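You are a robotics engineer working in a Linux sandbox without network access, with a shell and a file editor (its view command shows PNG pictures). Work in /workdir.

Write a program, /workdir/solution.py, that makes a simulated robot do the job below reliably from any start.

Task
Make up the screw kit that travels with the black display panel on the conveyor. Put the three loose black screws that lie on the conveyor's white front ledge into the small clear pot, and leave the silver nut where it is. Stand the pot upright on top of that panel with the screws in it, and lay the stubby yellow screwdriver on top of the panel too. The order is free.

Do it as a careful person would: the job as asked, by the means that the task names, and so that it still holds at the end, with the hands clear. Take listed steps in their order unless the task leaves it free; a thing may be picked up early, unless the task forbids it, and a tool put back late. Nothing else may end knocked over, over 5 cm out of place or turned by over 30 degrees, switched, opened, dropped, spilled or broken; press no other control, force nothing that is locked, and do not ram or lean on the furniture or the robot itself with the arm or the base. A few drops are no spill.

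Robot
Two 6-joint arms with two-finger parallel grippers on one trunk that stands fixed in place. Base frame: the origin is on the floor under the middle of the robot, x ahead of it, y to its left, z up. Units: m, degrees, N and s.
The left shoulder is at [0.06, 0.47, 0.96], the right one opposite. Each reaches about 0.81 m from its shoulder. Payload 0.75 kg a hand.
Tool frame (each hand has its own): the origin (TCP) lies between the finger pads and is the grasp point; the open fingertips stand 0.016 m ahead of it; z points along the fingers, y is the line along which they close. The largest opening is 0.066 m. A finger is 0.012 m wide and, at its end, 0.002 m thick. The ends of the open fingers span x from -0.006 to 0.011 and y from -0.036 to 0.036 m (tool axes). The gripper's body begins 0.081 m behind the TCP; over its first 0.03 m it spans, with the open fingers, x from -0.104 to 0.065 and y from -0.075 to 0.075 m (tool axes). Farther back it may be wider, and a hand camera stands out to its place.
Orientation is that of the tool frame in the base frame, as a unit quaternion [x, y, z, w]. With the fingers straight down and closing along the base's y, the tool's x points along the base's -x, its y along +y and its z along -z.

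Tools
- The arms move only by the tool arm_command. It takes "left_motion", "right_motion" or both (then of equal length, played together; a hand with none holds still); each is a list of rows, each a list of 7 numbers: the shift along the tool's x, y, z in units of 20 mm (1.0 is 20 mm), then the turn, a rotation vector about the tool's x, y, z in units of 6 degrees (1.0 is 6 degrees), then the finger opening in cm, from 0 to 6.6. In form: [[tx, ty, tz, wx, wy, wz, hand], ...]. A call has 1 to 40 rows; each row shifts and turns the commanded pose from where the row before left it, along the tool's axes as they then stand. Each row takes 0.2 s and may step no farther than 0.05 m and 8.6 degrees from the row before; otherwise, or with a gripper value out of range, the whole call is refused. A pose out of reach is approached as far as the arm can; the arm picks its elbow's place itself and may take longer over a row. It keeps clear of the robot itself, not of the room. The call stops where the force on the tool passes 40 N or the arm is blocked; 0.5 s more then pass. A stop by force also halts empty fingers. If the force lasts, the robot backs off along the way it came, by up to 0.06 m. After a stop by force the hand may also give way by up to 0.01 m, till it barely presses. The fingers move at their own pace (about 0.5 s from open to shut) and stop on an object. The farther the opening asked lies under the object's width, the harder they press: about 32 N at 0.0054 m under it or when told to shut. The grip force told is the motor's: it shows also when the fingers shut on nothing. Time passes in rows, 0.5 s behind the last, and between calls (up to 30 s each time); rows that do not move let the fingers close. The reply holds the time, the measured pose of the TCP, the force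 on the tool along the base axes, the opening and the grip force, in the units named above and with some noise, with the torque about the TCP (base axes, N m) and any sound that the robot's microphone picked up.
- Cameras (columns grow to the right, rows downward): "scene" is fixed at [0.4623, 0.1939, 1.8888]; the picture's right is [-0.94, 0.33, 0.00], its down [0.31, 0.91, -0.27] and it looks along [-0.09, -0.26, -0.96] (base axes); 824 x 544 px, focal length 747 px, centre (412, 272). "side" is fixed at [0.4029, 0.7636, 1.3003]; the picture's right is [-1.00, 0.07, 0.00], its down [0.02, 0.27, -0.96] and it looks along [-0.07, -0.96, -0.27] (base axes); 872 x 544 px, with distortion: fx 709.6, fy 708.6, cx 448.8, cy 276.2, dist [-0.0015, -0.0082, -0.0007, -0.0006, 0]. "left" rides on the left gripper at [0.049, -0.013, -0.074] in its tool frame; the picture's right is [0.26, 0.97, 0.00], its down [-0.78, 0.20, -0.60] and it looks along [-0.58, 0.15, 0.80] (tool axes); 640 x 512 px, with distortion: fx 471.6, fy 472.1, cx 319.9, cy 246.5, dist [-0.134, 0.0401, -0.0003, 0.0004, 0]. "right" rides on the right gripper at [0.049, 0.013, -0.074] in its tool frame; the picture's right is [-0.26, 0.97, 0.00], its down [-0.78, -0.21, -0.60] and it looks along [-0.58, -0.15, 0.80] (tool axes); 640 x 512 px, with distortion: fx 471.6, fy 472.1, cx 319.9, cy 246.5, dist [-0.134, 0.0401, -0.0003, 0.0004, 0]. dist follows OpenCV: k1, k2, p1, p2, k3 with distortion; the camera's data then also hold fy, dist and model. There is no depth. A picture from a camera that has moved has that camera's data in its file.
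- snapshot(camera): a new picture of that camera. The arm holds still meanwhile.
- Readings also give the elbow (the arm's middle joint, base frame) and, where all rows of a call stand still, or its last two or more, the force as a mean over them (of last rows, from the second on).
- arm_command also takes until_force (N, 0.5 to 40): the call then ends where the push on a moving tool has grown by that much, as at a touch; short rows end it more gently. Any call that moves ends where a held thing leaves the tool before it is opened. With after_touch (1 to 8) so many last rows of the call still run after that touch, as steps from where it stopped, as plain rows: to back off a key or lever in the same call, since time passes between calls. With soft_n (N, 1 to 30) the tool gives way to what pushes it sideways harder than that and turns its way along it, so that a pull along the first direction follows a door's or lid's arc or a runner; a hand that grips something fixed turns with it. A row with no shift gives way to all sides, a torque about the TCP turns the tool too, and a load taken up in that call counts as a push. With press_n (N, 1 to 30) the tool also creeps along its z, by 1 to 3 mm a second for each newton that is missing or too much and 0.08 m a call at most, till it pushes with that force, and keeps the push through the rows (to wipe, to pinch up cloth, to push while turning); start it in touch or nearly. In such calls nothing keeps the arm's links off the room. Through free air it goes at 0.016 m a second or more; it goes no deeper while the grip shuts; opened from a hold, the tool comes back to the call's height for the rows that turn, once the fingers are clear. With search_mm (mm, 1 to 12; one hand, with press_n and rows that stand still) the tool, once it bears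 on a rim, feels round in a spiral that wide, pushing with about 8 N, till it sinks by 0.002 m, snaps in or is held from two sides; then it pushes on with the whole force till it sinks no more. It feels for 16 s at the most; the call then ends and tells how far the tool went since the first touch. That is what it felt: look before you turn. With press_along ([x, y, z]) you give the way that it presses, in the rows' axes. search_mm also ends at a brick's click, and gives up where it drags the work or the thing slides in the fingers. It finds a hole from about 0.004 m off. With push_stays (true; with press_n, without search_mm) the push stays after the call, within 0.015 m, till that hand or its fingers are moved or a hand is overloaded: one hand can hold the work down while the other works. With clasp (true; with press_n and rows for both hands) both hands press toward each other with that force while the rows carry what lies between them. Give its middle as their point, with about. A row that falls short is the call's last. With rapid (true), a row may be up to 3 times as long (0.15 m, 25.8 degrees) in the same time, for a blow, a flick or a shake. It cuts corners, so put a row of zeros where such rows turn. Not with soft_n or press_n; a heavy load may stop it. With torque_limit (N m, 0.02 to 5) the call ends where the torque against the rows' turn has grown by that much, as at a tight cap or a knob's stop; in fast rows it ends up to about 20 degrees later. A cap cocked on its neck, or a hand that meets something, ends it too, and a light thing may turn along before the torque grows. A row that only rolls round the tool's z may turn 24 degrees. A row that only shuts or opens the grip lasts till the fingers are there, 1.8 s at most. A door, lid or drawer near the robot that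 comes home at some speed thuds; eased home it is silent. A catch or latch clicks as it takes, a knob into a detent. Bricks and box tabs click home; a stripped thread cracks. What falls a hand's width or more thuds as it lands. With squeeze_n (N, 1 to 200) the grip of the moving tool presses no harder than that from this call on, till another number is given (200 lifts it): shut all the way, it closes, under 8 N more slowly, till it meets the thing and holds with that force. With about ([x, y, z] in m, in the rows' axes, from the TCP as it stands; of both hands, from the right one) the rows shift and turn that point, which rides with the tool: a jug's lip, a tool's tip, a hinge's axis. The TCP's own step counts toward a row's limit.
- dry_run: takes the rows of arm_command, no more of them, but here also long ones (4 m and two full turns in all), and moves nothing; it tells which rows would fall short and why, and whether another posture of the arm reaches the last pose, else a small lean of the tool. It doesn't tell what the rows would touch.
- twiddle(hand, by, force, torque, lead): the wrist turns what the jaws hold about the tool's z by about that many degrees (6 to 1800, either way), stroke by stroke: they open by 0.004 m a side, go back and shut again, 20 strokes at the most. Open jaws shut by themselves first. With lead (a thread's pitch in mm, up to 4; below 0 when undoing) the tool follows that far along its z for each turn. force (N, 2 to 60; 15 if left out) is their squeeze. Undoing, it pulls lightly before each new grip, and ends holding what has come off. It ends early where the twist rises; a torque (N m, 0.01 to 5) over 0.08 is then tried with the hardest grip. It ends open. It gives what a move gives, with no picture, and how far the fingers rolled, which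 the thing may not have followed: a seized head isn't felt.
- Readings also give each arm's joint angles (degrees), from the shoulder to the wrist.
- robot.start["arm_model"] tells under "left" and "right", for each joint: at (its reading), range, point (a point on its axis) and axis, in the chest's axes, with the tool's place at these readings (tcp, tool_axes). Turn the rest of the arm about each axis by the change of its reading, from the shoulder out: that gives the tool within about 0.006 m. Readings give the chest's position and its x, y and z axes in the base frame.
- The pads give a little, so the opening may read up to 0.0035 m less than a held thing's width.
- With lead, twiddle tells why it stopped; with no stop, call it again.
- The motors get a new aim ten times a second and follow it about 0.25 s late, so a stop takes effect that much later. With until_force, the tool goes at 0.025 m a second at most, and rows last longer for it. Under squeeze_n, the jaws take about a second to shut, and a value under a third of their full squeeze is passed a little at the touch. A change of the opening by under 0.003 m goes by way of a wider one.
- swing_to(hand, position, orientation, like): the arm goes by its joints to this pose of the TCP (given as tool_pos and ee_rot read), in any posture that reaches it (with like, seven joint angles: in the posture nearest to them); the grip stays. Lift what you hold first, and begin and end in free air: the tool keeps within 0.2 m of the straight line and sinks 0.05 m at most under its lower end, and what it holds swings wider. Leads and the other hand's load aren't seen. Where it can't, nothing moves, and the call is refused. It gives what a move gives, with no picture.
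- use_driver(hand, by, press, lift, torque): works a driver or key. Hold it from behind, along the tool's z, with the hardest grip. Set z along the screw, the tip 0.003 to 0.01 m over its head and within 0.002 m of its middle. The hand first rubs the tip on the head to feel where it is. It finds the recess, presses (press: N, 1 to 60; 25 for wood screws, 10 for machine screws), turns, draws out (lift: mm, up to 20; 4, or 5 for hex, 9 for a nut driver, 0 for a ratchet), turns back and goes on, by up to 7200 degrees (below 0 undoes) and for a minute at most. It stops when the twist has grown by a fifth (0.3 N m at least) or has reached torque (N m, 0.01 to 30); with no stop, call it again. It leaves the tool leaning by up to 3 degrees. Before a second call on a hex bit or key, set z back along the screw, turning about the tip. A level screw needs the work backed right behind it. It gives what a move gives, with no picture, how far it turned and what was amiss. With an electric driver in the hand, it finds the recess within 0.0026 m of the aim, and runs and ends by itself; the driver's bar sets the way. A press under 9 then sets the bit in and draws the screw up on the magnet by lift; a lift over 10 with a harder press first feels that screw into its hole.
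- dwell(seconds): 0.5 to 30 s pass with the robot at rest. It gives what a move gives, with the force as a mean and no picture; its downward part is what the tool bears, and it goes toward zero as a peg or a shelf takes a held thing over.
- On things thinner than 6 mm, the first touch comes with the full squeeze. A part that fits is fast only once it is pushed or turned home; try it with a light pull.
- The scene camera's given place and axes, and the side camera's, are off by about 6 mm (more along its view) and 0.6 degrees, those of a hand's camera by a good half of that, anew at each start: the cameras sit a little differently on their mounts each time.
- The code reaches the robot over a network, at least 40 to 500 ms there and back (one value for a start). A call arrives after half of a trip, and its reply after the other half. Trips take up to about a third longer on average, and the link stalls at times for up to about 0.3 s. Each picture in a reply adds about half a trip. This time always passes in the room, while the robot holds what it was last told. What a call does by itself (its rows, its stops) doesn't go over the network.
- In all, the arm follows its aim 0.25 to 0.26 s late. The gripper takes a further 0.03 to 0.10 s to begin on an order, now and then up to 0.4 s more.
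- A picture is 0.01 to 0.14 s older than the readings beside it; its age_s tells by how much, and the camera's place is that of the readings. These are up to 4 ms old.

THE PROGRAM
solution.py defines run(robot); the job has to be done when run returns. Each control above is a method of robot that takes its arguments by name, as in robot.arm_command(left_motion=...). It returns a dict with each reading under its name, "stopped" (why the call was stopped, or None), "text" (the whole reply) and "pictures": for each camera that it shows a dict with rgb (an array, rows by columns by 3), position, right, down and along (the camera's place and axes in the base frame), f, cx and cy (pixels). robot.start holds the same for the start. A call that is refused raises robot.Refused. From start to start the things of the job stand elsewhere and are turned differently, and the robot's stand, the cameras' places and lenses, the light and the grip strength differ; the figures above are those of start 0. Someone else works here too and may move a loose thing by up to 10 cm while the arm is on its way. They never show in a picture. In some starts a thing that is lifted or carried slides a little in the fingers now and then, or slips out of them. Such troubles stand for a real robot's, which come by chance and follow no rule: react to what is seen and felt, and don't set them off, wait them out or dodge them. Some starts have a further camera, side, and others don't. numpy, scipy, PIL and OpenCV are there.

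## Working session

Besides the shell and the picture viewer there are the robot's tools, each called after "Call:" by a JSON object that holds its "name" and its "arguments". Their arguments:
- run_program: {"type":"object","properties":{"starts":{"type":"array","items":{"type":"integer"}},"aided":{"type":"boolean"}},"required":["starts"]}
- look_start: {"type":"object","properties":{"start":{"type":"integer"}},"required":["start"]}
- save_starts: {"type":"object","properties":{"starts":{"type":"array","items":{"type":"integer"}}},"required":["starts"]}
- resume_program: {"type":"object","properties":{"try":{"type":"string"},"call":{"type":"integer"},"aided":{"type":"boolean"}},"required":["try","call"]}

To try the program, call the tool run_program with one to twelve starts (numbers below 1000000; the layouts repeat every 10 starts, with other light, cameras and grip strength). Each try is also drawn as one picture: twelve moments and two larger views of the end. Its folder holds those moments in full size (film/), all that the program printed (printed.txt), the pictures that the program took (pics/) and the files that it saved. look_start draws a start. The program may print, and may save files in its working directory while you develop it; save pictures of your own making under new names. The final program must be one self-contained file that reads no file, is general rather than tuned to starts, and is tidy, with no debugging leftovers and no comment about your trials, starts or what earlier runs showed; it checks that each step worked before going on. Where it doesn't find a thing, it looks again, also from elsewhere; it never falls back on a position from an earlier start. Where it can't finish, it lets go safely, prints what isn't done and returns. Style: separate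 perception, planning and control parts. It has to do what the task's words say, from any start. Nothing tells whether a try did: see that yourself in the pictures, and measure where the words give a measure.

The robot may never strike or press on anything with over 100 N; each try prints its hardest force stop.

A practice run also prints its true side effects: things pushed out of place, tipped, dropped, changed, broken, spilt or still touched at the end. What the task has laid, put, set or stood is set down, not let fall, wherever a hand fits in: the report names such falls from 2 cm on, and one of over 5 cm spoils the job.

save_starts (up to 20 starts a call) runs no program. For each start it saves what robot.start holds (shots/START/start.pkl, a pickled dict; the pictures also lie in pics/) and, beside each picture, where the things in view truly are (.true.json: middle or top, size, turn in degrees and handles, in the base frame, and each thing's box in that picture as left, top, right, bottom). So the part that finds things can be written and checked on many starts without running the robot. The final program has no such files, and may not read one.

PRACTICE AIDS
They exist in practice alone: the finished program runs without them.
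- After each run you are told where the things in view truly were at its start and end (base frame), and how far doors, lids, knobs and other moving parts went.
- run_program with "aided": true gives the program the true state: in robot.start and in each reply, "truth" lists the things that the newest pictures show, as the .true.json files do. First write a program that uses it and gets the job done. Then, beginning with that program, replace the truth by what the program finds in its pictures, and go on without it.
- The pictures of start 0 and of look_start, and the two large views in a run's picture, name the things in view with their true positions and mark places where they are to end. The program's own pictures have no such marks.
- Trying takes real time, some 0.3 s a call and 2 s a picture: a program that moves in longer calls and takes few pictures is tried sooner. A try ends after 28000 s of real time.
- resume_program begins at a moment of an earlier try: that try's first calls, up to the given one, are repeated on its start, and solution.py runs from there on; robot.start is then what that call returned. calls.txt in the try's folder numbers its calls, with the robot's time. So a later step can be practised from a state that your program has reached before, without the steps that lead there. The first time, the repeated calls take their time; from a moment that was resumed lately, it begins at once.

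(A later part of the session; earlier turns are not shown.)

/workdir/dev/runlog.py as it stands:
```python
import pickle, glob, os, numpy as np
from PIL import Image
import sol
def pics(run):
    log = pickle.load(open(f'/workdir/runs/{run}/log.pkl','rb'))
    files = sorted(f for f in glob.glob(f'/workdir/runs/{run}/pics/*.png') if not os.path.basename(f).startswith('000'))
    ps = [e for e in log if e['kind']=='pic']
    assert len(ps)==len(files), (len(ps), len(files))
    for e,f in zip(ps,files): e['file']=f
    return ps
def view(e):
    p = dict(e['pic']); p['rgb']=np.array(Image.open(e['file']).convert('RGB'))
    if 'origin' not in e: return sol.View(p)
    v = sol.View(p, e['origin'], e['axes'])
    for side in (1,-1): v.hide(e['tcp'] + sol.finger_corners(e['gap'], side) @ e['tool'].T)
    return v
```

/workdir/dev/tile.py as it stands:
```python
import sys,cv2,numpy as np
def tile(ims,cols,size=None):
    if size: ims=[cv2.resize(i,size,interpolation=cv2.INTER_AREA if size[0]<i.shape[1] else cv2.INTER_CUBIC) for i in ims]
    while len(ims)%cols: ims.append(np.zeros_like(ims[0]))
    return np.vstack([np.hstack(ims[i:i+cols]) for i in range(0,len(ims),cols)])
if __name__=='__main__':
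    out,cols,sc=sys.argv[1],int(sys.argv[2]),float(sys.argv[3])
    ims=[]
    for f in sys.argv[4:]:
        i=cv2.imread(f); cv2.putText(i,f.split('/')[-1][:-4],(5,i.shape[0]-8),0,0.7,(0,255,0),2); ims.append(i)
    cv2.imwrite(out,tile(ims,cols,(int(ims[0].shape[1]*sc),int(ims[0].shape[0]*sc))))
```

```bash
cd /workdir/dev; cat src/20_planning.py src/30_control.py
```

```text
# ========================================================================== planning

WRIST_BEHIND_TCP, ARM_LENGTH = 0.200, 0.606
EASY_REACH, FULL_REACH = 0.560, 0.590
LEAST_TWIST = 15 * DEG
OPEN_GAP = {SCREW: 0.020, POT: 0.054, DRIVER: 0.054}
SHANK_SHIFT = 0.0035
DROP_DEPTH = 0.010
SIGHT = np.array([-0.46, 0.0, 0.89])
SWIVELS = np.arange(0, 360, 15) * DEG


@dataclass(frozen=True)
class Attitude:
    """How a hand is turned. Each angle may also be an array, for many candidates at once.

    With all three at zero the fingers point down and the hand's camera is on the side away
    from the robot. Pitch tips the fingers toward the camera's side, roll along their line
    of closing, and yaw turns the whole about the vertical, which keeps a load level.
    """
    yaw: float
    pitch: float = 0.0
    roll: float = 0.0

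    @property
    def angles(self):
        return np.stack([self.yaw, self.pitch, self.roll], axis=-1)

    @property
    def axes(self):
        return Rotation.from_euler("ZYX", self.angles * [1, -1, 1] + [0, 0, np.pi]).as_matrix()

    def swivelled(self, swivels):
        return Attitude(self.yaw + swivels, self.pitch + 0 * swivels, self.roll + 0 * swivels)

    @staticmethod
    def of(axes):
        yaw, pitch, roll = Rotation.from_matrix(axes).as_euler("ZYX")
        return Attitude(yaw, -pitch, wrapped(roll - np.pi))

    @staticmethod
    def grid(yaws, pitches, rolls):
        """All combinations of these angles, given in degrees."""
        return Attitude(*(part.ravel() * DEG for part in np.meshgrid(yaws, pitches, rolls)))


@dataclass
class Choice:
    """The best pose for a step, and what it costs; an infinite cost means that none will do."""
    cost: float = np.inf
    tcp: np.ndarray = None
    attitude: Attitude = None
    twist: float = None


def box_distance(centre, half_sizes, angle):
    axes = turn(angle * UP)

    def distance(points):
        excess = abs((points - centre) @ axes) - half_sizes
        return np.linalg.norm(np.maximum(excess, 0), axis=-1) + np.minimum(excess.max(-1), 0)
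    return distance


def rod_distance(start, end, radius):
    line = end - start

    def distance(points):
        share = np.clip((points - start) @ line / (line @ line), 0, 1)
        return np.linalg.norm(points - start - share[..., None] * line, axis=-1) - radius
    return distance


def pot_distance(rim):
    def distance(points):
        side, above = apart(points, rim) - POT_RIM_RADIUS, points[..., 2] - rim[2]
        return np.where((side > 0) & (above > 0), np.hypot(side, above), np.maximum(side, above))
    return distance


def shapes_of(thing):
    """Distance functions of a thing; a screw is too low to be in a hand's way."""
    if thing.kind == DRIVER:
        axis = heading(thing.angle)
        return [rod_distance(thing.point - 0.008 * axis, thing.point + 0.018 * axis, 0.018),
                rod_distance(thing.point, thing.point + DRIVER_TIP_REACH * axis, 0.004)]
    return [pot_distance(thing.point)] if thing.kind == POT else []


@dataclass
class Layout:
    """What is known to be where."""
    conveyor: Conveyor
    things: list

    def every(self, kind):
        return [thing for thing in self.things if thing.kind == kind]

    def the(self, kind):
        return next(iter(self.every(kind)), None)

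    def shift(self, offset):
        self.conveyor = self.conveyor.shifted(offset)
        self.things = [replace(thing, point=thing.point + offset) for thing in self.things]

    def take_over(self, seen):
        """Put newly seen things in the place of what was known of them."""
        self.things = seen + [old for old in self.things if not any(
            new.kind == old.kind and (new.kind != SCREW or apart(new.point, old.point) < 0.015)
            for new in seen)]

    def obstacles(self, besides=None):
        """Distance functions of all that a hand must keep off, the furniture with a margin."""
        ledge, panel, screen = self.conveyor.ledge, self.conveyor.panel, self.conveyor.screen
        pallet = ledge.centre + (ledge.half_x + 0.15) * self.conveyor.inward
        hump = at_height(panel.centre - 1.45 * (screen.centre - panel.centre), PANEL_HUMP_Z)
        boxes = [(pallet, [0.15, 2.0, 0.025]), (hump - 0.1 * UP, [panel.half_x, 0.09, 0.1]),
                 (panel.centre - 0.1 * UP, [panel.half_x + 0.012, panel.half_y + 0.03, 0.102])]
        return ([box_distance(centre, half_sizes, ledge.angle) for centre, half_sizes in boxes]
                + [shape for thing in self.things if thing.kind != besides
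                   for shape in shapes_of(thing)])


def hand_points(gap):
    """Points on the fingers, their rail, the camera and its bracket, in the tool frame."""
    def block(xs, ys, zs):
        return np.stack(np.meshgrid(xs, ys, zs), axis=-1).reshape(-1, 3)
    fingers = [finger_corners(gap, side) for side in (1, -1)]
    between = [(corners[4:] + corners[:-4]) / 2 for corners in fingers]
    return np.vstack(fingers + between + [
        block([-0.028, 0.022], np.linspace(-0.075, 0.075, 5), [-0.075, -0.105]),
        block([0.040, 0.068], [-0.028, 0.028], [-0.070, -0.100]),
        block([-0.070, -0.108], [-0.024, 0.024], [-0.100, -0.145])])


def wrist_posture(shoulder, tcp, axes):
    """The line from the shoulder to the wrist, and the last joint's turn from its dead spot."""
    arm = tcp - WRIST_BEHIND_TCP * axes[..., 2] - shoulder
    reach = np.linalg.norm(arm, axis=-1, keepdims=True)
    slope = np.arcsin(arm[..., 2:] / reach) - np.arccos(np.minimum(reach / ARM_LENGTH, 1))
    forearm = np.cos(slope) * heading(bearing(arm)) + np.sin(slope) * UP
    return arm, bearing(np.einsum("...i,...ij->...j", forearm, axes)) % (2 * np.pi)


def sight_slant(attitude):
    """The angle from the vertical under which the camera sees the fingertips."""
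    return np.arccos(np.clip(-(attitude.axes @ SIGHT)[..., 2], -1, 1))


def lean_costs(attitudes, easy_pitch, easy_roll):
    return (attitudes.pitch / (easy_pitch * DEG)) ** 2 + (attitudes.roll / (easy_roll * DEG)) ** 2


def total_cost(choices):
    return sum(choice.cost for choice in choices)


def tip_to_tcp(tip, attitude):
    return tip - attitude.axes @ FINGERTIP


def tcp_through(point, attitude, depth):
    """The TCP that has the fingers' middle line through a point and their tips `depth` under it."""
    along = attitude.axes[..., 2]
    return tip_to_tcp(point - np.asarray(depth)[..., None] * along / along[..., 2:], attitude)


def grip_tcp(thing, attitude):
    """The TCP for gripping a thing. For a screw the fingertips stand beside its shank."""
    if thing.kind == POT:
        return tcp_through(thing.point - 0.008 * UP, attitude, 0.013)
    low_corner = (0.005 * abs(np.sin(attitude.pitch))
                  + OPEN_GAP[thing.kind] / 2 * abs(np.sin(attitude.roll)))
    if thing.kind == DRIVER:
        return tcp_through(thing.point, attitude, HANDLE_RADIUS - np.maximum(low_corner, 0.006))
    return tcp_through(thing.point + SHANK_SHIFT * heading(thing.angle), attitude,
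                       SCREW_AXIS_HEIGHT - low_corner)


def drop_offset(attitude, gap, screw_middle):
    """Where the fingertips go, from the rim's centre, so that fingers and screw clear the wall.

    `screw_middle` is how far the screw's middle lies from the fingertips along the tool's x.
    The screw gets more room than the fingers, since it would catch on the rim and they slide in.
    """
    axes, reach = attitude.axes, SCREW_LENGTH / 2 + 0.004
    outline = [axes @ [screw_middle + end * reach, side * 0.004, -SCREW_AXIS_HEIGHT]
               for end in (1, -1) for side in (1, -1)]
    for side in (1, -1):
        corners = (finger_corners(gap, side) - FINGERTIP) @ axes.T
        for low, high in zip(corners[:4], corners[4:8]):
            outline.append(low + (high - low) * (DROP_DEPTH - low[2]) / (high[2] - low[2]))
    shifts = level_grid(-DROP_DEPTH * UP, 0.012, 0.012, 0.0005).reshape(-1, 3)
    widest = apart(shifts[:, None], -np.array(outline)).max(1)
    return shifts[np.argmin(widest)]


def viewpoint(point, attitude, height):
    """The TCP from which the camera sees a point between the fingertips, these at that height."""
    sight = attitude.axes @ SIGHT
    return tip_to_tcp(point + sight * (height - point[2]) / sight[..., 2:], attitude)


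def carried(thing, start, end):
    """Where a thing gets to when the hand that holds it goes level from one pose to another."""
    swivel = end.attitude.yaw - start.attitude.yaw
    return replace(thing, point=end.tcp + turn(swivel * UP) @ (thing.point - start.tcp),
                   floor=thing.floor + end.tcp[2] - start.tcp[2], angle=thing.angle + swivel)


def place_for(conveyor, kind):
    """The patch where a thing belongs; the screwdriver keeps to one end, away from the pot."""
    screen = conveyor.screen
    if kind != DRIVER:
        return screen
    shift = 0.66 * (screen.centre - conveyor.panel.centre)
    return replace(screen.shifted(shift), half_y=screen.half_y - np.linalg.norm(shift))


@dataclass
class Planner:
    """Chooses poses for one arm. With a `twist`, they lie within a short turn of the wrist."""
    shoulder: np.ndarray
    layout: Layout
    twist: float = None

    def after(self, choice):
        return replace(self, twist=choice.twist)

    def best(self, tcp, attitudes, costs, gap, headroom, besides=None):
        """The pose that is least awkward for reach, for the wrist's range, for room and for sight.

        `headroom` is the height by which the hand must be able to rise from there, and `besides`
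        the kind of thing that it may touch.
        """
        axes = attitudes.axes
        tcp = np.broadcast_to(tcp, (len(axes), 3))
        arm, twist = wrist_posture(self.shoulder, tcp, axes)
        reach, from_stop = np.linalg.norm(arm + headroom * UP, axis=1), abs(wrapped(twist))
        turning = 0 * twist if self.twist is None else abs(twist - self.twist)
        local = hand_points(gap)
        points = tcp[:, None] + local @ axes.transpose(0, 2, 1)
        above_ledge = np.where(local[:, 2] < -0.02, points[..., 2] - LEDGE_Z, 1.0)
        room = np.min([distance(points) for distance in self.layout.obstacles(besides)]
                      + [above_ledge], axis=0)
        room = (room - 0.07 * np.linalg.norm(local - FINGERTIP, axis=1)).min(1)
        slant = sight_slant(attitudes)
        costs = (costs + 40 * np.maximum(reach - EASY_REACH, 0) + 300 * np.maximum(0.005 - room, 0)
                 + 3 * np.maximum(slant - 25 * DEG, 0)
                 + 2 * np.maximum(2 * LEAST_TWIST - from_stop, 0) + 0.3 * turning)
        costs[(reach > FULL_REACH) | (room < -0.003) | (slant > 55 * DEG)
              | (from_stop < LEAST_TWIST) | (turning > 130 * DEG)] = np.inf
        index = np.argmin(costs)
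        return Choice(costs[index], tcp[index], Attitude(*attitudes.angles[index]), twist[index])

    def look(self, point, height):
        """The pose for looking down on a point as straight as can be."""
        attitudes = Attitude.grid(np.arange(-90, 91, 15), np.arange(15, 61, 4), [0])
        return self.best(viewpoint(point, attitudes, height), attitudes,
                         3 * sight_slant(attitudes) + 0.3 * abs(attitudes.yaw), FULL_GAP, 0.0)

    def grips(self, thing):
        """The best grips on a thing, one for each pitch and each way round, the cheapest first."""
        if thing.kind == POT:
            outward = bearing(thing.point - self.shoulder) / DEG
            yaws, rolls = outward + np.arange(0, 360, 10).reshape(2, -1), [0]
        else:
            skews = np.arange(-30, 31, 10) if thing.kind == SCREW else np.arange(-20, 21, 5)
            yaws, rolls = thing.angle / DEG + np.add.outer([0, 180], skews), np.arange(-24, 25, 4)
        choices = []
        for way, pitch in product(yaws, np.arange(-30, 43, 6)):
            attitudes = Attitude.grid(way, [pitch], rolls)
            costs = lean_costs(attitudes, 20 if thing.kind == SCREW else 35, 9)
            if thing.kind != POT:
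                costs += (wrapped(attitudes.yaw - thing.angle, np.pi) / (10 * DEG)) ** 2
            choices.append(self.best(grip_tcp(thing, attitudes), attitudes, costs,
                                     OPEN_GAP[thing.kind], 0.07, thing.kind))
        return sorted(choices, key=lambda choice: choice.cost)

    def screw_drop(self):
        """The pose for dipping the fingertips into the pot."""
        attitudes = Attitude.grid(SWIVELS / DEG, np.arange(-12, 37, 4), np.arange(-16, 17, 4))
        return self.best(tcp_through(self.layout.the(POT).point, attitudes, DROP_DEPTH), attitudes,
                         lean_costs(attitudes, 20, 14), 0.01, 0.04, POT)

    def setting_down(self, thing, grip, patch):
        """The pose for setting a thing, held as in `grip`, on the best spot of a patch."""
        attitudes = grip.attitude.swivelled(SWIVELS)
        others = [point for other in self.layout.things if other is not thing
                  for point in other.spine]
        choices = []
        for spot in patch.grid(0.02, margin=-0.035).reshape(-1, 3):
            there = replace(thing.set_on(spot), angle=thing.angle + SWIVELS)
            inset = patch.inset(there.spine).min(0)
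            free = np.min([apart(there.spine, point).min(0) for point in others] + [inset + 1], 0)
            costs = 40 * (max(0.07 - patch.inset(spot), 0) + np.maximum(0.03 - inset, 0)
                          + np.maximum(0.085 - free, 0))
            costs[(inset < 0.005) | (free < 0.045)] = np.inf
            choices.append(self.best(grip_tcp(there, attitudes), attitudes, costs,
                                     OPEN_GAP[thing.kind], 0.04, thing.kind))
        return min(choices, key=lambda choice: choice.cost)

    def move(self, thing, patch):
        """A grip and the release that goes with it: on a patch, or without one in the pot."""
        best = Choice(), Choice()
        for grip in self.grips(thing):
            if grip.cost < total_cost(best):
                then = self.after(grip)
                release = then.setting_down(thing, grip, patch) if patch else then.screw_drop()
                best = min(best, (grip, release), key=total_cost)
        return best

    def way(self, thing, grip, end):
        """Poses that lead toward the TCP `end`: low along the ledge, and up before the panel."""
        low = grip.tcp[2] + 0.048
        way = [(at_height(grip.tcp, low), grip.attitude)]
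        if end[2] > PANEL_Z:
            conveyor = self.layout.conveyor
            ahead = ((replace(thing, angle=thing.angle + SWIVELS).spine - thing.point)
                     @ conveyor.inward).max(0)
            feet = [self.after(grip).best(
                at_height(conveyor.ledge_at(y), low)
                + np.minimum(0.04 - ahead, inset)[:, None] * conveyor.inward,
                grip.attitude.swivelled(SWIVELS), 30 * abs(inset) + 10 * abs(y - end[1]),
                OPEN_GAP[thing.kind], end[2] - low, thing.kind)
                for inset, y in product((0.0, -0.02), (end[1], grip.tcp[1]))]
            foot = min(feet, key=lambda choice: choice.cost)
            way += [(foot.tcp, foot.attitude), (at_height(foot.tcp, end[2]), foot.attitude)]
        return way


# =========================================================================== control

ROW_SHIFT_UNIT, ROW_TURN_UNIT, ROW_SECONDS, MOST_ROWS = 0.02, 6 * DEG, 0.2, 40
MOST_SLACK = np.array([1.0, 3.6, 2.4, 1.2, 1.2, 1.4]) * DEG


class Setback(Exception):
    """A step did not work; the job looks anew and goes on from what it sees."""


class Linkage:
    """The kinematics of one arm, from the model that the robot gives."""
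    MOVING = [0, 1, 3, 4, 5, 6]

    def __init__(self, start, side):
        model = start["arm_model"][side]
        chest, chest_axes = np.array(start["chest position"]), np.array(start["chest axes"])
        self.points = chest + np.array(model["point"])[self.MOVING] @ chest_axes
        axes = np.array(model["axis"])[self.MOVING] @ chest_axes
        self.axes = axes / np.linalg.norm(axes, axis=1, keepdims=True)
        self.home = np.array(model["at"])[self.MOVING] * DEG
        self.limits = np.array(model["range"])[self.MOVING].T * DEG
        self.tcp = chest + np.array(model["tcp"]) @ chest_axes
        self.tool = Rotation.from_matrix((np.array(model["tool_axes"]) @ chest_axes).T).as_matrix()
        self.shoulder = self.points[1]

    def forward(self, joints):
        """The TCP, the tool's axes and the Jacobian at these joint angles."""
        rotation, shift, axes, points = np.eye(3), np.zeros(3), [], []
        for axis, point, step in zip(self.axes, self.points,
                                     turn(self.axes * (joints - self.home)[:, None])):
            axes.append(rotation @ axis)
            points.append(rotation @ point + shift)
            rotation = rotation @ step
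            shift = points[-1] - rotation @ point
        tcp = rotation @ self.tcp + shift
        return tcp, rotation @ self.tool, np.hstack([np.cross(axes, tcp - points), axes]).T

    def inverse(self, tcp, axes, joints):
        """The joint angles for a pose, near the given ones."""
        for _ in range(25):
            now, now_axes, jacobian = self.forward(joints)
            error = np.concatenate([tcp - now, rotation_vector(axes @ now_axes.T)])
            if abs(error).max() < 1e-5:
                return joints
            step = np.linalg.solve(jacobian.T @ jacobian + 1e-6 * np.eye(6), jacobian.T @ error)
            joints = joints + step * min(1, 0.3 / abs(step).max())
        raise Setback("a pose is out of reach")


class Arm:
    """One arm, with its gripper and its camera.

    A joint only starts to move once its command leads it by some slack. The slack of each
    joint in each direction is learnt from the readings and added to every command.
    """

    def __init__(self, robot, side):
        self.robot, self.side = robot, side
        self.linkage = Linkage(robot.start, side)
        self.slack = np.array([[-0.2, -1.2, -0.8, -0.1, -0.45, -0.25],
                               [0.2, 0.5, 0.45, 0.1, 0.35, 0.25]]) * DEG
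        self.opening, self.knocks = FULL_GAP, 0
        self.read(robot.start)
        self.command = self.joints
        self.told_mount = self.mount = self.mount_in(robot.start["pictures"][side])

    def read(self, reply):
        def value(name):
            return np.array(reply[f"{self.side}_{name}"], float)
        self.tcp = value("tool_pos")
        self.axes = Rotation.from_quat(value("ee_rot")).as_matrix()
        self.gap, self.force = float(value("finger_gap")), value("wrist_force")
        self.joints = self.linkage.inverse(self.tcp, self.axes,
                                           value("joint angles")[Linkage.MOVING] * DEG)

    @property
    def tip(self):
        return self.tcp + self.axes @ FINGERTIP

    @property
    def twist(self):
        return wrist_posture(self.linkage.shoulder, self.tcp, self.axes)[1]

    # ---- the camera

    def picture(self):
        return self.robot.snapshot(camera=self.side)["pictures"][self.side]

    def mount_in(self, picture):
        """The camera's place and axes in the tool frame, as the robot tells them."""
        return (picture["position"] - self.tcp) @ self.axes, self.axes.T @ camera_axes(picture)

    def measure_mount(self):
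        """Where the camera truly sits, from the open fingertips against a white ground."""
        picture = self.picture()
        self.read(self.robot.dwell(seconds=0.5))
        origin, axes = self.told_mount = self.mount_in(picture)
        corners = find_fingertips(View(picture, origin, axes), self.gap)
        if corners is None:
            return None
        span = corners[0] - corners[1]
        twist = turn((np.pi / 2 - bearing(span)) * UP)
        middle = np.array([FINGER_SECTIONS[0, 2], 0.0, FINGERTIP[2]])
        scale = self.gap / np.linalg.norm(span)
        return middle + scale * twist @ (origin - corners.mean(0)), twist @ axes

    def look(self):
        """A view from the hand; its told place also brings the tool's pose up to date."""
        picture = self.picture()
        self.axes = camera_axes(picture) @ self.told_mount[1].T
        self.tcp = picture["position"] - self.axes @ self.told_mount[0]
        self.joints = self.linkage.inverse(self.tcp, self.axes, self.joints)
        view = View(picture, self.tcp + self.axes @ self.mount[0], self.axes @ self.mount[1])
        for side in (1, -1):
            view.hide(self.tcp + finger_corners(self.gap, side) @ self.axes.T)
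        return view

    # ---- moving

    def rows_to(self, command):
        """Rows that take the commanded pose to that of these joint angles."""
        (tcp, axes, _), (end, end_axes, _) = map(self.linkage.forward, (self.command, command))
        shift, rotation = (end - tcp) @ axes, rotation_vector(axes.T @ end_axes)
        count = 1 + int(max(np.linalg.norm(shift) / 0.048, np.linalg.norm(rotation) / (8 * DEG)))
        self.command = command
        return [np.concatenate([shift @ turn(rotation * k / count) / count / ROW_SHIFT_UNIT,
                                rotation / count / ROW_TURN_UNIT,
                                [round(self.opening * 100, 3)]]).tolist() for k in range(count)]

    def send(self, rows, **options):
        for first in range(0, len(rows), MOST_ROWS):
            reply = self.robot.arm_command(**{f"{self.side}_motion": rows[first:first + MOST_ROWS]},
                                           **options)
            self.read(reply)
            if reply["stopped"]:
                self.command = self.joints
                self.knocks += "left the tool" not in reply["stopped"]
                raise Setback(f"the {self.side} arm was {reply['stopped']}")

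    def unwound(self, tcp, attitude):
        """An attitude's angles, with the yaw counted within the wrist's range."""
        arm, twist = wrist_posture(self.linkage.shoulder, tcp, attitude.axes)
        about = bearing(arm) + twist
        return replace(attitude, yaw=about + wrapped(attitude.yaw - about)).angles

    def move(self, tcp, attitude=None, speed=0.15, rest=1):
        """Go along a straight line, and learn the slack from where the joints come to rest."""
        first = self.unwound(self.tcp, Attitude.of(self.axes))
        last = first if attitude is None else self.unwound(tcp, attitude)
        count = 1 + int(max(np.linalg.norm(tcp - self.tcp) / (ROW_SECONDS * speed),
                            np.linalg.norm(last - first) / (7 * DEG)))
        path = [self.joints]
        for share in np.arange(1, count + 1) / count:
            path.append(self.linkage.inverse(self.tcp + share * (tcp - self.tcp),
                                             Attitude(*(first + share * (last - first))).axes,
                                             path[-1]))
        low, high = self.linkage.limits
        if ((path[-1] < low + DEG) | (path[-1] > high - DEG)).any():
            raise Setback("a pose is beyond a joint's range")
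        lead, ways, rows = self.command - self.joints, np.zeros(6), []
        for before, after in zip(path, path[1:]):
            ways = np.where(abs(after - before) * count > 0.04 * DEG, np.sign(after - before), ways)
            lead = np.select([ways < 0, ways > 0], self.slack, lead)
            if not rows:
                rows += self.rows_to(before + lead)
            rows += self.rows_to(after + lead)
        self.send(rows + self.rows_to(self.command) * rest)
        lead = np.clip(self.command - self.joints, -MOST_SLACK, MOST_SLACK)
        self.slack = np.where([ways < 0, ways > 0], lead, self.slack)

    def settle(self, tcp, attitude, tolerance=0.0012, speed=0.08):
        """Go to a pose, and correct until the readings agree with it."""
        for attempt in range(4):
            askew = np.linalg.norm(rotation_vector(self.axes.T @ attitude.axes)) > 1.5 * DEG
            off = apart(self.tcp, tcp) > tolerance or abs(self.tcp[2] - tcp[2]) > 2 * tolerance
            if not (askew or off):
                return
            self.move(tcp, attitude if askew else None, speed)
        if np.linalg.norm(self.tcp - tcp) > 0.012:
            raise Setback(f"the {self.side} hand does not get to where it is sent")

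    def touch_down(self, height, keep_touch=False):
        """Sink in small steps to about that height of the TCP, till it stops; then ease off."""
        slack, stalled = self.slack, 0
        self.move(at_height(self.tcp, min(height + 0.004, self.tcp[2] - 0.003)), speed=0.03)
        self.slack = slack
        step = np.linalg.solve(self.linkage.forward(self.joints)[2], [0, 0, -0.002, 0, 0, 0])
        while stalled < 2:
            before = self.tcp[2]
            if before < height - 0.012:
                raise Setback("no surface is felt where one should be")
            self.send(self.rows_to(self.command + step))
            stalled = stalled + 1 if before - self.tcp[2] < 0.0007 else 0
        self.send(self.rows_to(self.command - (1 if keep_touch else 2) * step))

    def set_fingers(self, opening, squeeze=200):
        self.opening = float(np.clip(opening, 0, FULL_GAP))
        self.send(self.rows_to(self.command) * 2, squeeze_n=squeeze)

    def anchor(self):
        """In free air, tie the commanded pose to a known one again."""
        joints = self.joints
        self.read(self.robot.swing_to(
            hand=self.side, position=self.tcp.tolist(),
            orientation=Rotation.from_matrix(self.axes).as_quat().tolist(),
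            like=(np.insert(joints, 2, 0) / DEG).tolist()))
        self.command = joints
```

```bash
cd /workdir/dev; cat src/40_job.py
```

```text
HELD_GAP = {SCREW: (0.0015, 0.011), POT: (0.028, 0.041), DRIVER: (0.026, 0.041)}
SQUEEZE = {SCREW: 200, POT: 25, DRIVER: 200}
MOST_TRIES = {SCREW: 18, POT: 8, DRIVER: 8}
MOST_ROUNDS, CLOSING_ROUNDS, MOST_KNOCKS = 45, 4, 4
CAMERAS_DIFFER = 0.035
SCREW_AREA, LEAST_AREA_ADDED = (45e-6, 115e-6), 12e-6
HIGH_Z = 1.10


class Handler:
    """Picks up, carries and sets down things with one arm, steered by that arm's camera."""

    def __init__(self, robot, side):
        self.arm = Arm(robot, side)
        self.shoulder = self.arm.linkage.shoulder
        self.park_place = at_height(self.shoulder + [0.2, 0, 0], HIGH_Z)
        self.calibrated = False
        self.load, self.way_back = None, []

    def park(self):
        """Draw the empty hand up and aside, out of the fixed camera's sight."""
        arm = self.arm
        if np.linalg.norm(arm.tcp - self.park_place) < 0.03:
            return
        if arm.tip[2] < LEDGE_Z + 0.04:
            arm.move(arm.tcp + 0.05 * UP, speed=0.08)
        if arm.tcp[2] < HIGH_Z - 0.015:
            homeward = 0.5 * (HIGH_Z - arm.tcp[2]) * (self.shoulder - arm.tcp)
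            arm.move(at_height(arm.tcp + homeward, HIGH_Z))
        arm.opening = FULL_GAP
        self.wind_toward(arm.twist)
        arm.anchor()

    def wind_toward(self, twist):
        """At the park place, turn the wrist to the same side of its stop as this twist."""
        self.arm.move(self.park_place, Attitude(np.sign(np.pi - twist) * 80 * DEG), speed=0.22)

    def calibrate(self, conveyor):
        """Measure the camera's mount over the ledge's free end, until two measures agree."""
        mounts = []
        for shift in (0.0, 0.03, -0.03, 0.06, 0.09, -0.06):
            spot = conveyor.ledge_at(self.shoulder[1] + np.sign(self.shoulder[1]) * shift)
            self.arm.move(spot - 0.03 * conveyor.inward + 0.085 * UP,
                          Attitude(conveyor.ledge.angle + np.pi), speed=0.2, rest=8)
            mount = self.arm.measure_mount()
            if mount is not None:
                self.arm.mount = mount
                if any(np.linalg.norm(mount[0] - other[0]) < 0.001 for other in mounts):
                    break
                mounts.append(mount)
        self.calibrated = True
        self.park()

    # ---- looking

    def look_from(self, tcp, attitude):
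        twist = wrist_posture(self.shoulder, tcp, attitude.axes)[1]
        if abs(twist - self.arm.twist) > 110 * DEG:
            self.park()
            self.wind_toward(twist)
        self.arm.opening = FULL_GAP
        self.arm.settle(tcp, attitude, 0.006, speed=0.18)
        return self.arm.look()

    def see(self, thing, within=0.016):
        """The thing as the camera finds it now, near where it was; None if it is not there."""
        found = FINDERS[thing.kind](self.arm.look(), thing.surroundings(within))
        found = [other for other in found if apart(other.point, thing.point) < 1.5 * within]
        return min(found, key=lambda other: apart(other.point, thing.point), default=None)

    def steer(self, thing, aim, attitude, height, tolerance):
        """Hover over a thing, and correct until the camera finds the hand in line with it."""
        for attempt in range(6):
            self.arm.settle(aim(thing, attitude) + height * UP, attitude, 0.7 * tolerance)
            kind, thing = thing.kind, self.see(thing)
            if thing is None:
                raise Setback(f"the {kind} is not seen where it was")
            if apart(aim(thing, attitude), self.arm.tcp) < tolerance * (1 + 0.15 * attempt):
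                return thing
        raise Setback(f"the hand does not come into line with the {thing.kind}")

    # ---- gripping

    def straddle(self, screw, attitude):
        """Stand the fingertips on the ledge with the screw's shank between them."""
        arm = self.arm
        arm.opening = 2 * OPEN_GAP[SCREW]
        screw = self.steer(screw, grip_tcp, attitude, 0.046, 0.004)
        arm.set_fingers(OPEN_GAP[SCREW])
        for _ in range(3):
            screw = self.steer(screw, grip_tcp, attitude, 0.012, 0.002)
            arm.touch_down(grip_tcp(screw, attitude)[2], keep_touch=True)
            felt = screw.floor + (arm.tcp - grip_tcp(screw, attitude))[2]
            screw = screw.set_on(at_height(screw.point, felt))
            screw = self.see(screw) or screw
            along, across, _ = (grip_tcp(screw, attitude) - arm.tcp) @ arm.axes
            if abs(along) < 0.003 and abs(across) < 0.005:
                return screw
        raise Setback("the fingertips do not come down beside the screw")

    def grip(self, thing, attitude):
        """Close the fingers on a thing, and return it as it was last seen."""
        arm = self.arm
        if thing.kind == SCREW:
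            thing = self.straddle(thing, attitude)
        else:
            arm.opening = OPEN_GAP[thing.kind]
            thing = self.steer(thing, grip_tcp, attitude, 0.036, 0.0025)
            arm.settle(grip_tcp(thing, attitude), attitude, 0.0025, speed=0.05)
        self.load, self.way_back = thing.kind, [(arm.tcp, attitude)]
        arm.set_fingers(0, SQUEEZE[thing.kind])
        self.check_hold()
        return thing

    def check_hold(self):
        narrowest, widest = HELD_GAP[self.load]
        if not narrowest < self.arm.gap < widest:
            raise Setback(f"the {self.load} is not held: the gap is {self.arm.gap * 1000:.0f} mm")

    def carry(self, tcp, attitude):
        self.arm.settle(tcp, attitude, 0.004, speed=0.13)
        self.way_back.append((tcp, attitude))
        self.check_hold()

    # ---- letting go

    def set_down(self, tcp, attitude):
        """Lower the load until it is borne, let go, and back away along the fingers."""
        arm = self.arm
        arm.settle(tcp + 0.014 * UP, attitude, 0.004, speed=0.05)
        arm.touch_down(tcp[2])
        arm.set_fingers(arm.gap + 0.006)
        arm.set_fingers(max(OPEN_GAP[self.load], arm.gap + 0.008))
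        self.load = None
        arm.move(arm.tcp + 0.04 * UP - 0.04 * arm.axes[:, 2], speed=0.07)

    def put_back(self):
        """If anything is still in the fingers, take it back the way it came."""
        if self.load is not None and self.arm.gap > HELD_GAP[SCREW][0]:
            while len(self.way_back) > 1:
                self.arm.settle(*self.way_back.pop(), 0.006, speed=0.13)
            self.set_down(*self.way_back[0])
        self.load = None

    def release_in_pot(self, pot, attitude, screw_middle):
        """Dip the screw into the pot, and open so little that the fingers don't wedge in it."""
        arm = self.arm
        offset = drop_offset(attitude, arm.gap + 0.005, screw_middle)

        def aim(target, attitude):
            return tip_to_tcp(target.point + offset, attitude)
        pot = self.steer(pot, aim, attitude, DROP_DEPTH + 0.011, 0.002)
        self.check_hold()
        arm.move(aim(pot, attitude) + 0.001 * UP, speed=0.03)
        arm.set_fingers(arm.gap + 0.0052)
        self.load = None
        arm.set_fingers(min(arm.opening - 0.0032, arm.gap - 0.0015))
        arm.move(arm.tcp + 0.04 * UP, speed=0.05)
        return pot


class Job:
    """Looks at the conveyor, does the next thing that is not yet done, and looks again."""

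    def __init__(self, robot):
        self.robot = robot
        self.hands = [Handler(robot, side) for side in ("left", "right")]
        self.conveyor = self.layout = None
        self.placed, self.unconfirmed = {}, []
        self.screws_in_pot, self.black_in_pot = 0, 0.0
        self.tries, self.misses, self.searches = Counter(), Counter(), Counter()

    # ---- knowing where things are

    def choose_hand(self, plan_for):
        """The hand with the cheapest plan, and that plan; None if neither has one."""
        plans = {hand: plan_for(Planner(hand.shoulder, self.layout)) for hand in self.hands}
        hand = min(plans, key=lambda hand: total_cost(plans[hand]) + self.misses[hand] // 2
                   - 4 * apart(hand.arm.tcp, hand.park_place))
        if np.isinf(total_cost(plans[hand])):
            return None, None
        for other in self.hands:
            if other is not hand:
                other.park()
        if not hand.calibrated:
            hand.calibrate(self.layout.conveyor)
        return hand, plans[hand]

    def is_phantom(self, thing):
        """Whether a hand has twice looked in vain for such a thing at this very spot."""
        return sum(other.kind == thing.kind and apart(other.point, thing.point) < 0.004
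                   for other in self.unconfirmed) >= 2

    def map_scene(self):
        """Map the ledge; what has been carried and is not there is looked for on the panel."""
        view = View(self.robot.snapshot(camera="scene")["pictures"]["scene"])
        conveyor = self.conveyor = find_conveyor(view) or self.conveyor
        if conveyor is None:
            raise Setback("the conveyor and the panel are not seen")
        self.layout = Layout(conveyor, [thing for thing in find_things(view, conveyor.ledge)
                                        if not self.is_phantom(thing)])
        for kind in (DRIVER, POT):
            if kind in self.placed and kind in self.missing():
                self.layout.take_over(FINDERS[kind](view, conveyor.screen))

    def look_down_on(self, point, height):
        """A view from whichever hand gets over the point best; None if neither does."""
        hand, plan = self.choose_hand(lambda planner: [planner.look(point, height)])
        return hand and hand.look_from(plan[0].tcp, plan[0].attitude)

    def missing(self):
        """The kinds of things of which fewer are known than the job has."""
        wanted = {DRIVER: 1, POT: 1, SCREW: min(SCREW_COUNT - self.screws_in_pot, 1)}
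        return tuple(kind for kind in wanted if len(self.layout.every(kind)) < wanted[kind])

    def clear_hands(self):
        for hand in self.hands:
            hand.put_back()
            hand.park()

    def survey(self):
        """Map the scene, and search with the hands' cameras for what the fixed one lacks."""
        self.clear_hands()
        self.map_scene()
        if self.missing() and self.searches[self.missing()] < 2:
            self.search()
            self.searches[self.missing()] += 1
            self.clear_hands()

    def search(self):
        """Look from close by into the pot, at what was set down, and along the ledge."""
        conveyor = self.layout.conveyor
        if SCREW in self.missing() and POT not in self.missing():
            self.count_screws(self.layout.the(POT))
        patches = [self.placed[kind].surroundings(0.04) for kind in self.missing()
                   if kind in self.placed]
        patches += [replace(conveyor.ledge, centre=conveyor.ledge_at(y), half_y=0.09)
                    for y in np.arange(-0.4, 0.41, 0.08)]
        for patch in patches:
            view = self.missing() and self.look_down_on(patch.centre, HIGH_Z - FINGERTIP[2])
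            if view:
                self.layout.take_over([thing for thing in find_things(view, patch)
                                       if thing.kind != SCREW or not is_panel(thing.floor)])

    def look_closer(self, hand, thing, attitude):
        """Find the thing again from the hand that is to grip it, and fit the layout to that."""
        tcp = viewpoint(thing.point, attitude, thing.floor + 0.075)
        inward = self.layout.conveyor.inward
        tcp -= max((tcp - thing.point) @ inward - 0.01, 0) * inward
        nearby = replace(self.layout.conveyor.ledge, half_y=0.11,
                         centre=self.layout.conveyor.ledge_at(thing.point[1]))
        seen = find_things(hand.look_from(tcp, attitude), nearby)
        match = min((other for other in seen if other.kind == thing.kind),
                    key=lambda other: apart(other.point, thing.point), default=None)
        if match is None or apart(match.point, thing.point) > CAMERAS_DIFFER:
            self.unconfirmed.append(thing)
            raise Setback(f"the {thing.kind} is not seen where it was")
        self.layout.shift(at_height(match.point - thing.point, 0))
        self.layout.take_over(seen)
        return match

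    def count_screws(self, pot):
        """Look into the pot; the screws in it show by the area that they cover."""
        view = self.look_down_on(pot.point, pot.floor + 0.07)
        found = view and find_pot(view, pot.surroundings(CAMERAS_DIFFER))
        if found:
            area = black_area_in(view, found[0])
            count = self.screws_in_pot + (area > self.black_in_pot + LEAST_AREA_ADDED)
            fewest, most = area // SCREW_AREA[1] + 1, area // SCREW_AREA[0]
            self.screws_in_pot, self.black_in_pot = int(min(max(count, fewest), most)), area

    # ---- the steps

    def planner(self, hand):
        """A planner for poses that the hand gets to without unwinding its wrist."""
        return Planner(hand.shoulder, self.layout, hand.arm.twist)

    def take(self, thing, patch):
        """Grip a thing that is to go onto a patch or, without one, into the pot.

        Returns the hand, the thing as gripped, the grip and the release; None if no hand can.
        """
        hand, plan = self.choose_hand(lambda planner: planner.move(thing, patch))
        if hand is None:
            return None
        self.misses[hand] += 1
        thing = self.look_closer(hand, thing, plan[0].attitude)
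        if patch:
            patch = patch.shifted(self.layout.conveyor.ledge.centre - self.conveyor.ledge.centre)
        grip, release = self.planner(hand).move(thing, patch)
        if np.isinf(grip.cost):
            return None
        thing = hand.grip(thing, grip.attitude)
        self.misses.clear()
        release.tcp = release.tcp + (hand.arm.tcp - grip.tcp) * UP
        return hand, thing, replace(grip, tcp=hand.arm.tcp), release

    def move_onto(self, thing, patch):
        """Take a thing to a free spot of a patch; False if no hand can."""
        taken = self.take(thing, patch)
        if taken is None:
            return False
        hand, thing, grip, release = taken
        there = self.placed[thing.kind] = carried(thing, grip, release)
        above = release.tcp + (0.028 if is_panel(there.floor) else 0.048) * UP
        for pose in self.planner(hand).way(thing, grip, above) + [(above, release.attitude)]:
            hand.carry(*pose)
        hand.set_down(release.tcp, release.attitude)
        if hand.see(there, 0.02) is None:
            raise Setback(f"the {thing.kind} is not seen where it was set down")
        return True

    def put_in_pot(self, screw):
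        """Take a screw into the pot; False if no hand can."""
        taken = self.take(screw, None)
        if taken is None:
            return False
        hand, screw, grip, drop = taken
        screw_middle = (screw.point - hand.arm.tip) @ hand.arm.axes[:, 0]
        pot = self.layout.the(POT)
        above = tip_to_tcp(at_height(pot.point - 0.018 * heading(drop.attitude.yaw),
                                     pot.floor + POT_HEIGHT + 0.020), drop.attitude)
        for pose in self.planner(hand).way(screw, grip, above) + [(above, drop.attitude)]:
            hand.carry(*pose)
        pot = hand.see(pot, 0.02)
        if pot is None:
            raise Setback("the pot is not seen where it was")
        self.count_screws(hand.release_in_pot(pot, drop.attitude, screw_middle))
        return True

    def next_thing(self):
        """The screwdriver goes first and the pot last, so nothing passes over the filled pot."""
        for kind in (DRIVER, SCREW, POT) if self.layout.the(POT) else (DRIVER,):
            things = [thing for thing in self.layout.every(kind) if not is_panel(thing.floor)]
            if things and self.tries[kind] < MOST_TRIES[kind]:
                self.tries[kind] += 1
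                return things[self.tries[kind] % len(things)]
        return None

    def handle(self, thing):
        """Take a thing to its place, or else shift what is in the way of that along the ledge."""
        conveyor = self.layout.conveyor
        middle = replace(conveyor.ledge, centre=conveyor.ledge_at(0.0), half_y=0.16)
        if thing.kind == SCREW:
            done = (self.put_in_pot(thing) or self.move_onto(self.layout.the(POT), middle)
                    or self.move_onto(thing, middle))
        else:
            done = (self.move_onto(thing, place_for(conveyor, thing.kind))
                    or self.move_onto(thing, middle))
        if not done:
            raise Setback(f"no hand can take the {thing.kind} from where it is")

    def undone(self):
        """What the last survey shows not to be done."""
        if self.layout is None:
            return ["the conveyor and the panel were not found"]
        faults = [f"the {kind} is not on the panel" for kind in (DRIVER, POT)
                  if not any(is_panel(thing.floor) for thing in self.layout.every(kind))]
        if self.screws_in_pot < SCREW_COUNT:
            faults.append(f"only {self.screws_in_pot} of {SCREW_COUNT} screws were seen in the pot")
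        return faults

    def run(self):
        rounds_left = MOST_ROUNDS
        while rounds_left:
            rounds_left -= 1
            try:
                self.survey()
                thing = self.next_thing()
                if thing is None or rounds_left < CLOSING_ROUNDS:
                    break
                self.handle(thing)
            except (Setback, self.robot.Refused) as setback:
                print(f"Setback: {setback}")
            if sum(hand.arm.knocks for hand in self.hands) > MOST_KNOCKS:
                rounds_left = min(rounds_left, CLOSING_ROUNDS)
        faults = self.undone()
        print("Not done: " + "; ".join(faults) if faults else
              "Done: the pot with the screws and the screwdriver are on the panel")


def run(robot):
    Job(robot).run()
```

```bash
cd /workdir; cat runs/019_start126/trace.txt | cut -c1-200 | sed -n 120,200p
```

```text
~    touch_down tcp [0.3481 0.027  0.9161] F [ 5.   8.7 13.7] gap 0.0204
~    touch_down tcp [0.3481 0.027  0.9161] F [-1.5 -3.   8.3] gap 0.0204
#  pic 22 right
> see (right) -> screw[0.3557 0.0267 0.9022]@168/f0.8987 
~    set_fingers tcp [0.3478 0.0269 0.9146] F [-1.2 -2.2  4.9] gap 0.0034
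> grip (screw[0.355  0.0255 0.9035]@167/f0.9000, att[347.   6.   8.]) -> screw[0.3557 0.0267 0.9022]@168/f0.8987 
> take (screw[0.344  0.0245 0.9035]@167/f0.9000, None) -> (right, screw[0.3557 0.0267 0.9022]@168/f0.8987, [1.88 att[347.   6.   8.] [0.3478 0.0269 0.9146]], [0.16 att[0. 4. 0.] [ 0.3731 -0.1147  0.93
~  r t=168.8 to [0.3478 0.0269 0.9626] by [ 0.  0. 48.] err [-0.7  0.7 -6.2] F [-14.1 -23.5  -7.3] gap 0.0034
~  r t=171.0 to [ 0.3544 -0.1147  0.9658] by [   7.3 -142.3    9.4] err [0.2 0.5 3.7] F [12.8 16.9  2.6] gap 0.0034
#  pic 23 right
> see (right) -> pot[ 0.3743 -0.114   0.93  ]@0/f0.9000 
~  r t=173.2 to [ 0.3682 -0.114   0.9568] by [ 14.4  -1.  -12.6] err [0.  0.3 5.2] F [-12.7 -14.3  -4.7] gap 0.0034
~  r t=174.3 to [ 0.3682 -0.114   0.9568] by [-0.  -0.3 -5.2] err [-0.9 -1.7 -1.1] F [1.3 4.3 7.2] gap 0.0034
~  r t=175.5 to [ 0.3682 -0.114   0.9568] by [0.9 1.7 1.1] err [ 0.5  0.5 -0.2] F [-11.1 -15.4  -4.2] gap 0.0032
#  pic 24 right
> see (right) -> pot[ 0.3744 -0.1135  0.93  ]@0/f0.9000 
#  TEXT 177.9 ['stopped in row 5 (right hand): the held thing left the tool; the commanded pose is now the measured one']
Setback: the right arm was stopped in row 5 (right hand): the held thing left the tool; the commanded pose is now the measured one
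~  r t=179.6 to [ 0.3684 -0.1139  0.9923] by [ 0.  0. 50.] err [ 1.1  1.2 14.3] F [ -0.4  -1.8 -10. ] gap 0.0
~  r t=181.4 to [ 0.355  -0.1294  1.1   ] by [-14.5 -16.7  93.4] err [-0.1 -0.4  1.1] F [-0.5 -1.8 -9.7] gap 0.0
~  r t=184.8 to [ 0.2597 -0.4699  1.1   ] by [ -95.2 -340.1   -1.1] err [ 0.8 -1.3  3.9] F [10.9  1.5  7.4] gap 0.066
#  pic 25 scene
> map_scene () -> None (screwdriver[0.5745 0.1267 1.0375]@165/f1.0210, pot[ 0.3646 -0.1159  0.93  ]@0/f0.9000, screw[ 0.3619 -0.0496  0.9035]@-10/f0.9000, screw[ 0.3781 -0.1438  0.9035]@72/f0.9000)
> choose_hand (.) -> (right, ([5.69 att[72. 36. -4.] [ 0.3746 -0.1511  0.9151]], [0.95 att[ 90.   4. -12.] [ 0.3634 -0.1188  0.9354]])) 
~  r t=195.4 to [ 0.2597 -0.4699  1.1   ] by [-0.5  1.4 -3.1] err [-1.1 -0.6 -1.8] F [ 6.1 -1.4  8.8] gap 0.066
~  r t=198.4 to [ 0.3659 -0.1632  0.9864] by [ 107.3  307.3 -111.8] err [-2.3 -2.1 -2.9] F [-11.1 -10.4  -2.4] gap 0.066
#  pic 26 right
> look_closer (right, screw[ 0.3781 -0.1438  0.9035]@72/f0.9000, att[72. 36. -4.]) -> screw[ 0.3849 -0.1402  0.9035]@73/f0.9000 (pot[ 0.3728 -0.1133  0.93  ]@0/f0.9000, screw[ 0.3849 -0.1402  0.9035]@
~  r t=201.6 to [ 0.381  -0.1469  0.9629] by [ 18.5  17.9 -20.6] err [-0.6  0.3 -0.9] F [-10.9 -10.1  -2.9] gap 0.04
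#  pic 27 right
> see (right) -> screw[ 0.3866 -0.1402  0.9035]@73/f0.9000 
~    set_fingers tcp [ 0.3809 -0.1457  0.9627] F [-5.3 -5.8  1.2] gap 0.02
~  r t=204.4 to [ 0.3827 -0.1469  0.9289] by [  1.8  -1.2 -33.8] err [1.  2.7 9.9] F [ 0.4  1.4 16.4] gap 0.0199
~  r t=205.6 to [ 0.3827 -0.1469  0.9289] by [-1.  -2.7 -9.9] err [ 2.7  0.9 10.3] F [-4.2 -2.6 20.4] gap 0.0199
~  r t=206.7 to [ 0.3827 -0.1469  0.9289] by [ -2.7  -0.9 -10.3] err [1.7 1.3 9.6] F [-10.7 -12.8  24.6] gap 0.0194
~  r t=207.9 to [ 0.3827 -0.1469  0.9289] by [-1.7 -1.3 -9.6] err [3.4 4.4 9.2] F [ 1.6 -2.6 40. ] gap 0.0194
#  pic 28 right
> see (right) -> screw[ 0.3881 -0.1401  0.9035]@73/f0.9000 
~  r t=209.2 to [ 0.3842 -0.1468  0.9289] by [-1.1 -4.5 -9.2] err [4.8 4.8 9.4] F [-18.8 -14.6  28.7] gap 0.0198
#  TEXT 210.2 ['stops so far: 1, the hardest at 40 N', 'stopped in row 3 (right hand): the force on the tool passed its limit at 40 N (the readings are from after the stop); the commanded pose is now 
Setback: the right arm was stopped in row 3 (right hand): the force on the tool passed its limit at 40 N (the readings are from after the stop); the commanded pose is now the measured one
#  TEXT 211.9 ['stops so far: 1, the hardest at 40 N']
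~  r t=211.9 to [ 0.3879 -0.1482  0.9703] by [ 0.  0. 50.] err [-2.5 -2.3  5.7] F [ -0.9   0.2 -11.1] gap 0.02
#  TEXT 213.9 ['stops so far: 1, the hardest at 40 N']
~  r t=213.9 to [ 0.3652 -0.1703  1.1   ] by [-20.2 -19.8 124. ] err [-0.8 -2.3  0.5] F [-0.2  1.  -9.7] gap 0.02
#  TEXT 216.5 ['stops so far: 1, the hardest at 40 N']
~  r t=216.5 to [ 0.2597 -0.4699  1.1   ] by [-104.7 -297.3   -0.5] err [-5.7 -1.2 -6.9] F [11.7  1.4  7.5] gap 0.0658
#  TEXT 217.2 ['stops so far: 1, the hardest at 40 N']
#  pic 29 scene
> map_scene () -> None (screwdriver[0.5744 0.1267 1.0375]@165/f1.0210, screw[ 0.3619 -0.0496  0.9035]@-10/f0.9000, screw[ 0.3783 -0.1438  0.9035]@71/f0.9000)
> choose_hand (.) -> (right, ([0.08 att[-15.  27.   0.] [ 0.3459 -0.3978  1.0971]])) 
#  TEXT 226.2 ['stops so far: 1, the hardest at 40 N']
~  r t=226.2 to [ 0.2597 -0.4699  1.1   ] by [5.9 1.6 7.1] err [  7.1  -0.2 -12.4] F [-7.3  1.3 -7.7] gap 0.0658
#  TEXT 229.4 ['stops so far: 1, the hardest at 40 N']
~  r t=229.4 to [ 0.3459 -0.3978  1.0971] by [79.1 72.3  9.5] err [  1.9   2.6 -13.8] F [11.   5.2  8.2] gap 0.0658
#  TEXT 230.5 ['stops so far: 1, the hardest at 40 N']
~  r t=230.5 to [ 0.3459 -0.3978  1.0971] by [-1.9 -2.6 13.8] err [-0.7  0.7 -1.1] F [ 0.6  1.  -7.5] gap 0.0658
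#  pic 30 right
> choose_hand (.) -> (right, ([0.00 att[ 0. 27.  0.] [ 0.3456 -0.32    1.0971]])) 
#  TEXT 233.2 ['stops so far: 1, the hardest at 40 N']
~  r t=233.2 to [ 0.3456 -0.32    1.0971] by [ 0.6 75.9  0.9] err [ 0.2 -0.1 -0.8] F [-7.5 -7.7 -6.4] gap 0.0658
#  pic 31 right
> choose_hand (.) -> (right, ([0.00 att[ 0. 27.  0.] [ 0.3456 -0.24    1.0971]])) 
#  TEXT 236.1 ['stops so far: 1, the hardest at 40 N']
~  r t=236.1 to [ 0.3456 -0.24    1.0971] by [ 0.3 79.   0.8] err [ 2.9 -2.   2. ] F [ -7.3 -11.4  -9.3] gap 0.0658
#  pic 32 right
> choose_hand (.) -> (right, ([0.00 att[ 0. 27.  0.] [ 0.3456 -0.16    1.0971]])) 
#  TEXT 238.9 ['stops so far: 1, the hardest at 40 N']
~  r t=238.9 to [ 0.3456 -0.16    1.0971] by [-2.5 80.7 -1.9] err [ 0.1  0.7 -1.7] F [ -7.6 -14.7 -10.7] gap 0.0658
#  pic 33 right
> choose_hand (.) -> (right, ([0.00 att[ 0. 27.  0.] [ 0.3456 -0.08    1.0971]])) 
#  TEXT 241.5 ['stops so far: 1, the hardest at 40 N']
~  r t=241.5 to [ 0.3456 -0.08    1.0971] by [ 0.1 78.   1.6] err [ 0.7  0.1 -0.8] F [ -8.2 -18.9 -10.6] gap 0.0658
#  pic 34 right
> choose_hand (.) -> (right, ([0.22 att[30. 31.  0.] [ 0.3348 -0.0111  1.0964]])) 
#  TEXT 244.7 ['stops so far: 1, the hardest at 40 N']
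~  r t=244.7 to [ 0.3348 -0.0111  1.0964] by [-10.8  67.7   0.3] err [-1.6 -0.7 -1.2] F [ -9.8 -18.   -9.4] gap 0.0658
#  pic 35 right
> choose_hand (.) -> (right, ([0.89 att[30. 39.  0.] [0.3107 0.055  1.0949]])) 
#  TEXT 247.4 ['stops so far: 1, the hardest at 40 N']
~  r t=247.4 to [0.3107 0.055  1.0949] by [-21.8  65.9  -0.2] err [ 0.4  1.7 -0.6] F [ -6.1 -23.9  -9.8] gap 0.0658
```

```bash
cd /workdir/dev; cat show.py | head -40; python3 show.py 3 0.8 019_start126:22,23,24,26,27,28; grep -v '^[~#>]' ../runs/019_start126/calls.txt | sed -n '1,5p'; grep -n "17[5-9]\.\|20[2-9]\.[0-9] s" ../runs/019_start126/calls.txt | cut -c1-200| head -20
```

```text
import sys, subprocess
from runlog import pics
# usage: show.py cols scale run:k,k,k run:k ...
files=[]
for a in sys.argv[3:]:
    run,ks=a.split(':'); ps=pics(run)
    for k in ks.split(','):
        if '-' in k[1:]:
            a,b=k.split('-'); files+= [p['file'] for p in ps[int(a):int(b)+1]]
        else: files.append(ps[int(k)]['file'])
subprocess.run(['python3','tile.py','../pics/t.png',sys.argv[1],sys.argv[2]]+files)
1 4.1 s arm_command
2 4.9 s swing_to
3 8.9 s arm_command
4 9.7 s swing_to
5 9.7 s snapshot
115:115 175.5 s arm_command
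116:116 175.6 s snapshot
117:117 177.9 s arm_command
118:118 179.6 s arm_command
128:128 202.8 s arm_command
129:129 204.4 s arm_command
130:130 205.6 s arm_command
131:131 206.7 s arm_command
132:132 207.9 s arm_command
133:133 207.9 s snapshot
134:134 209.2 s arm_command
```

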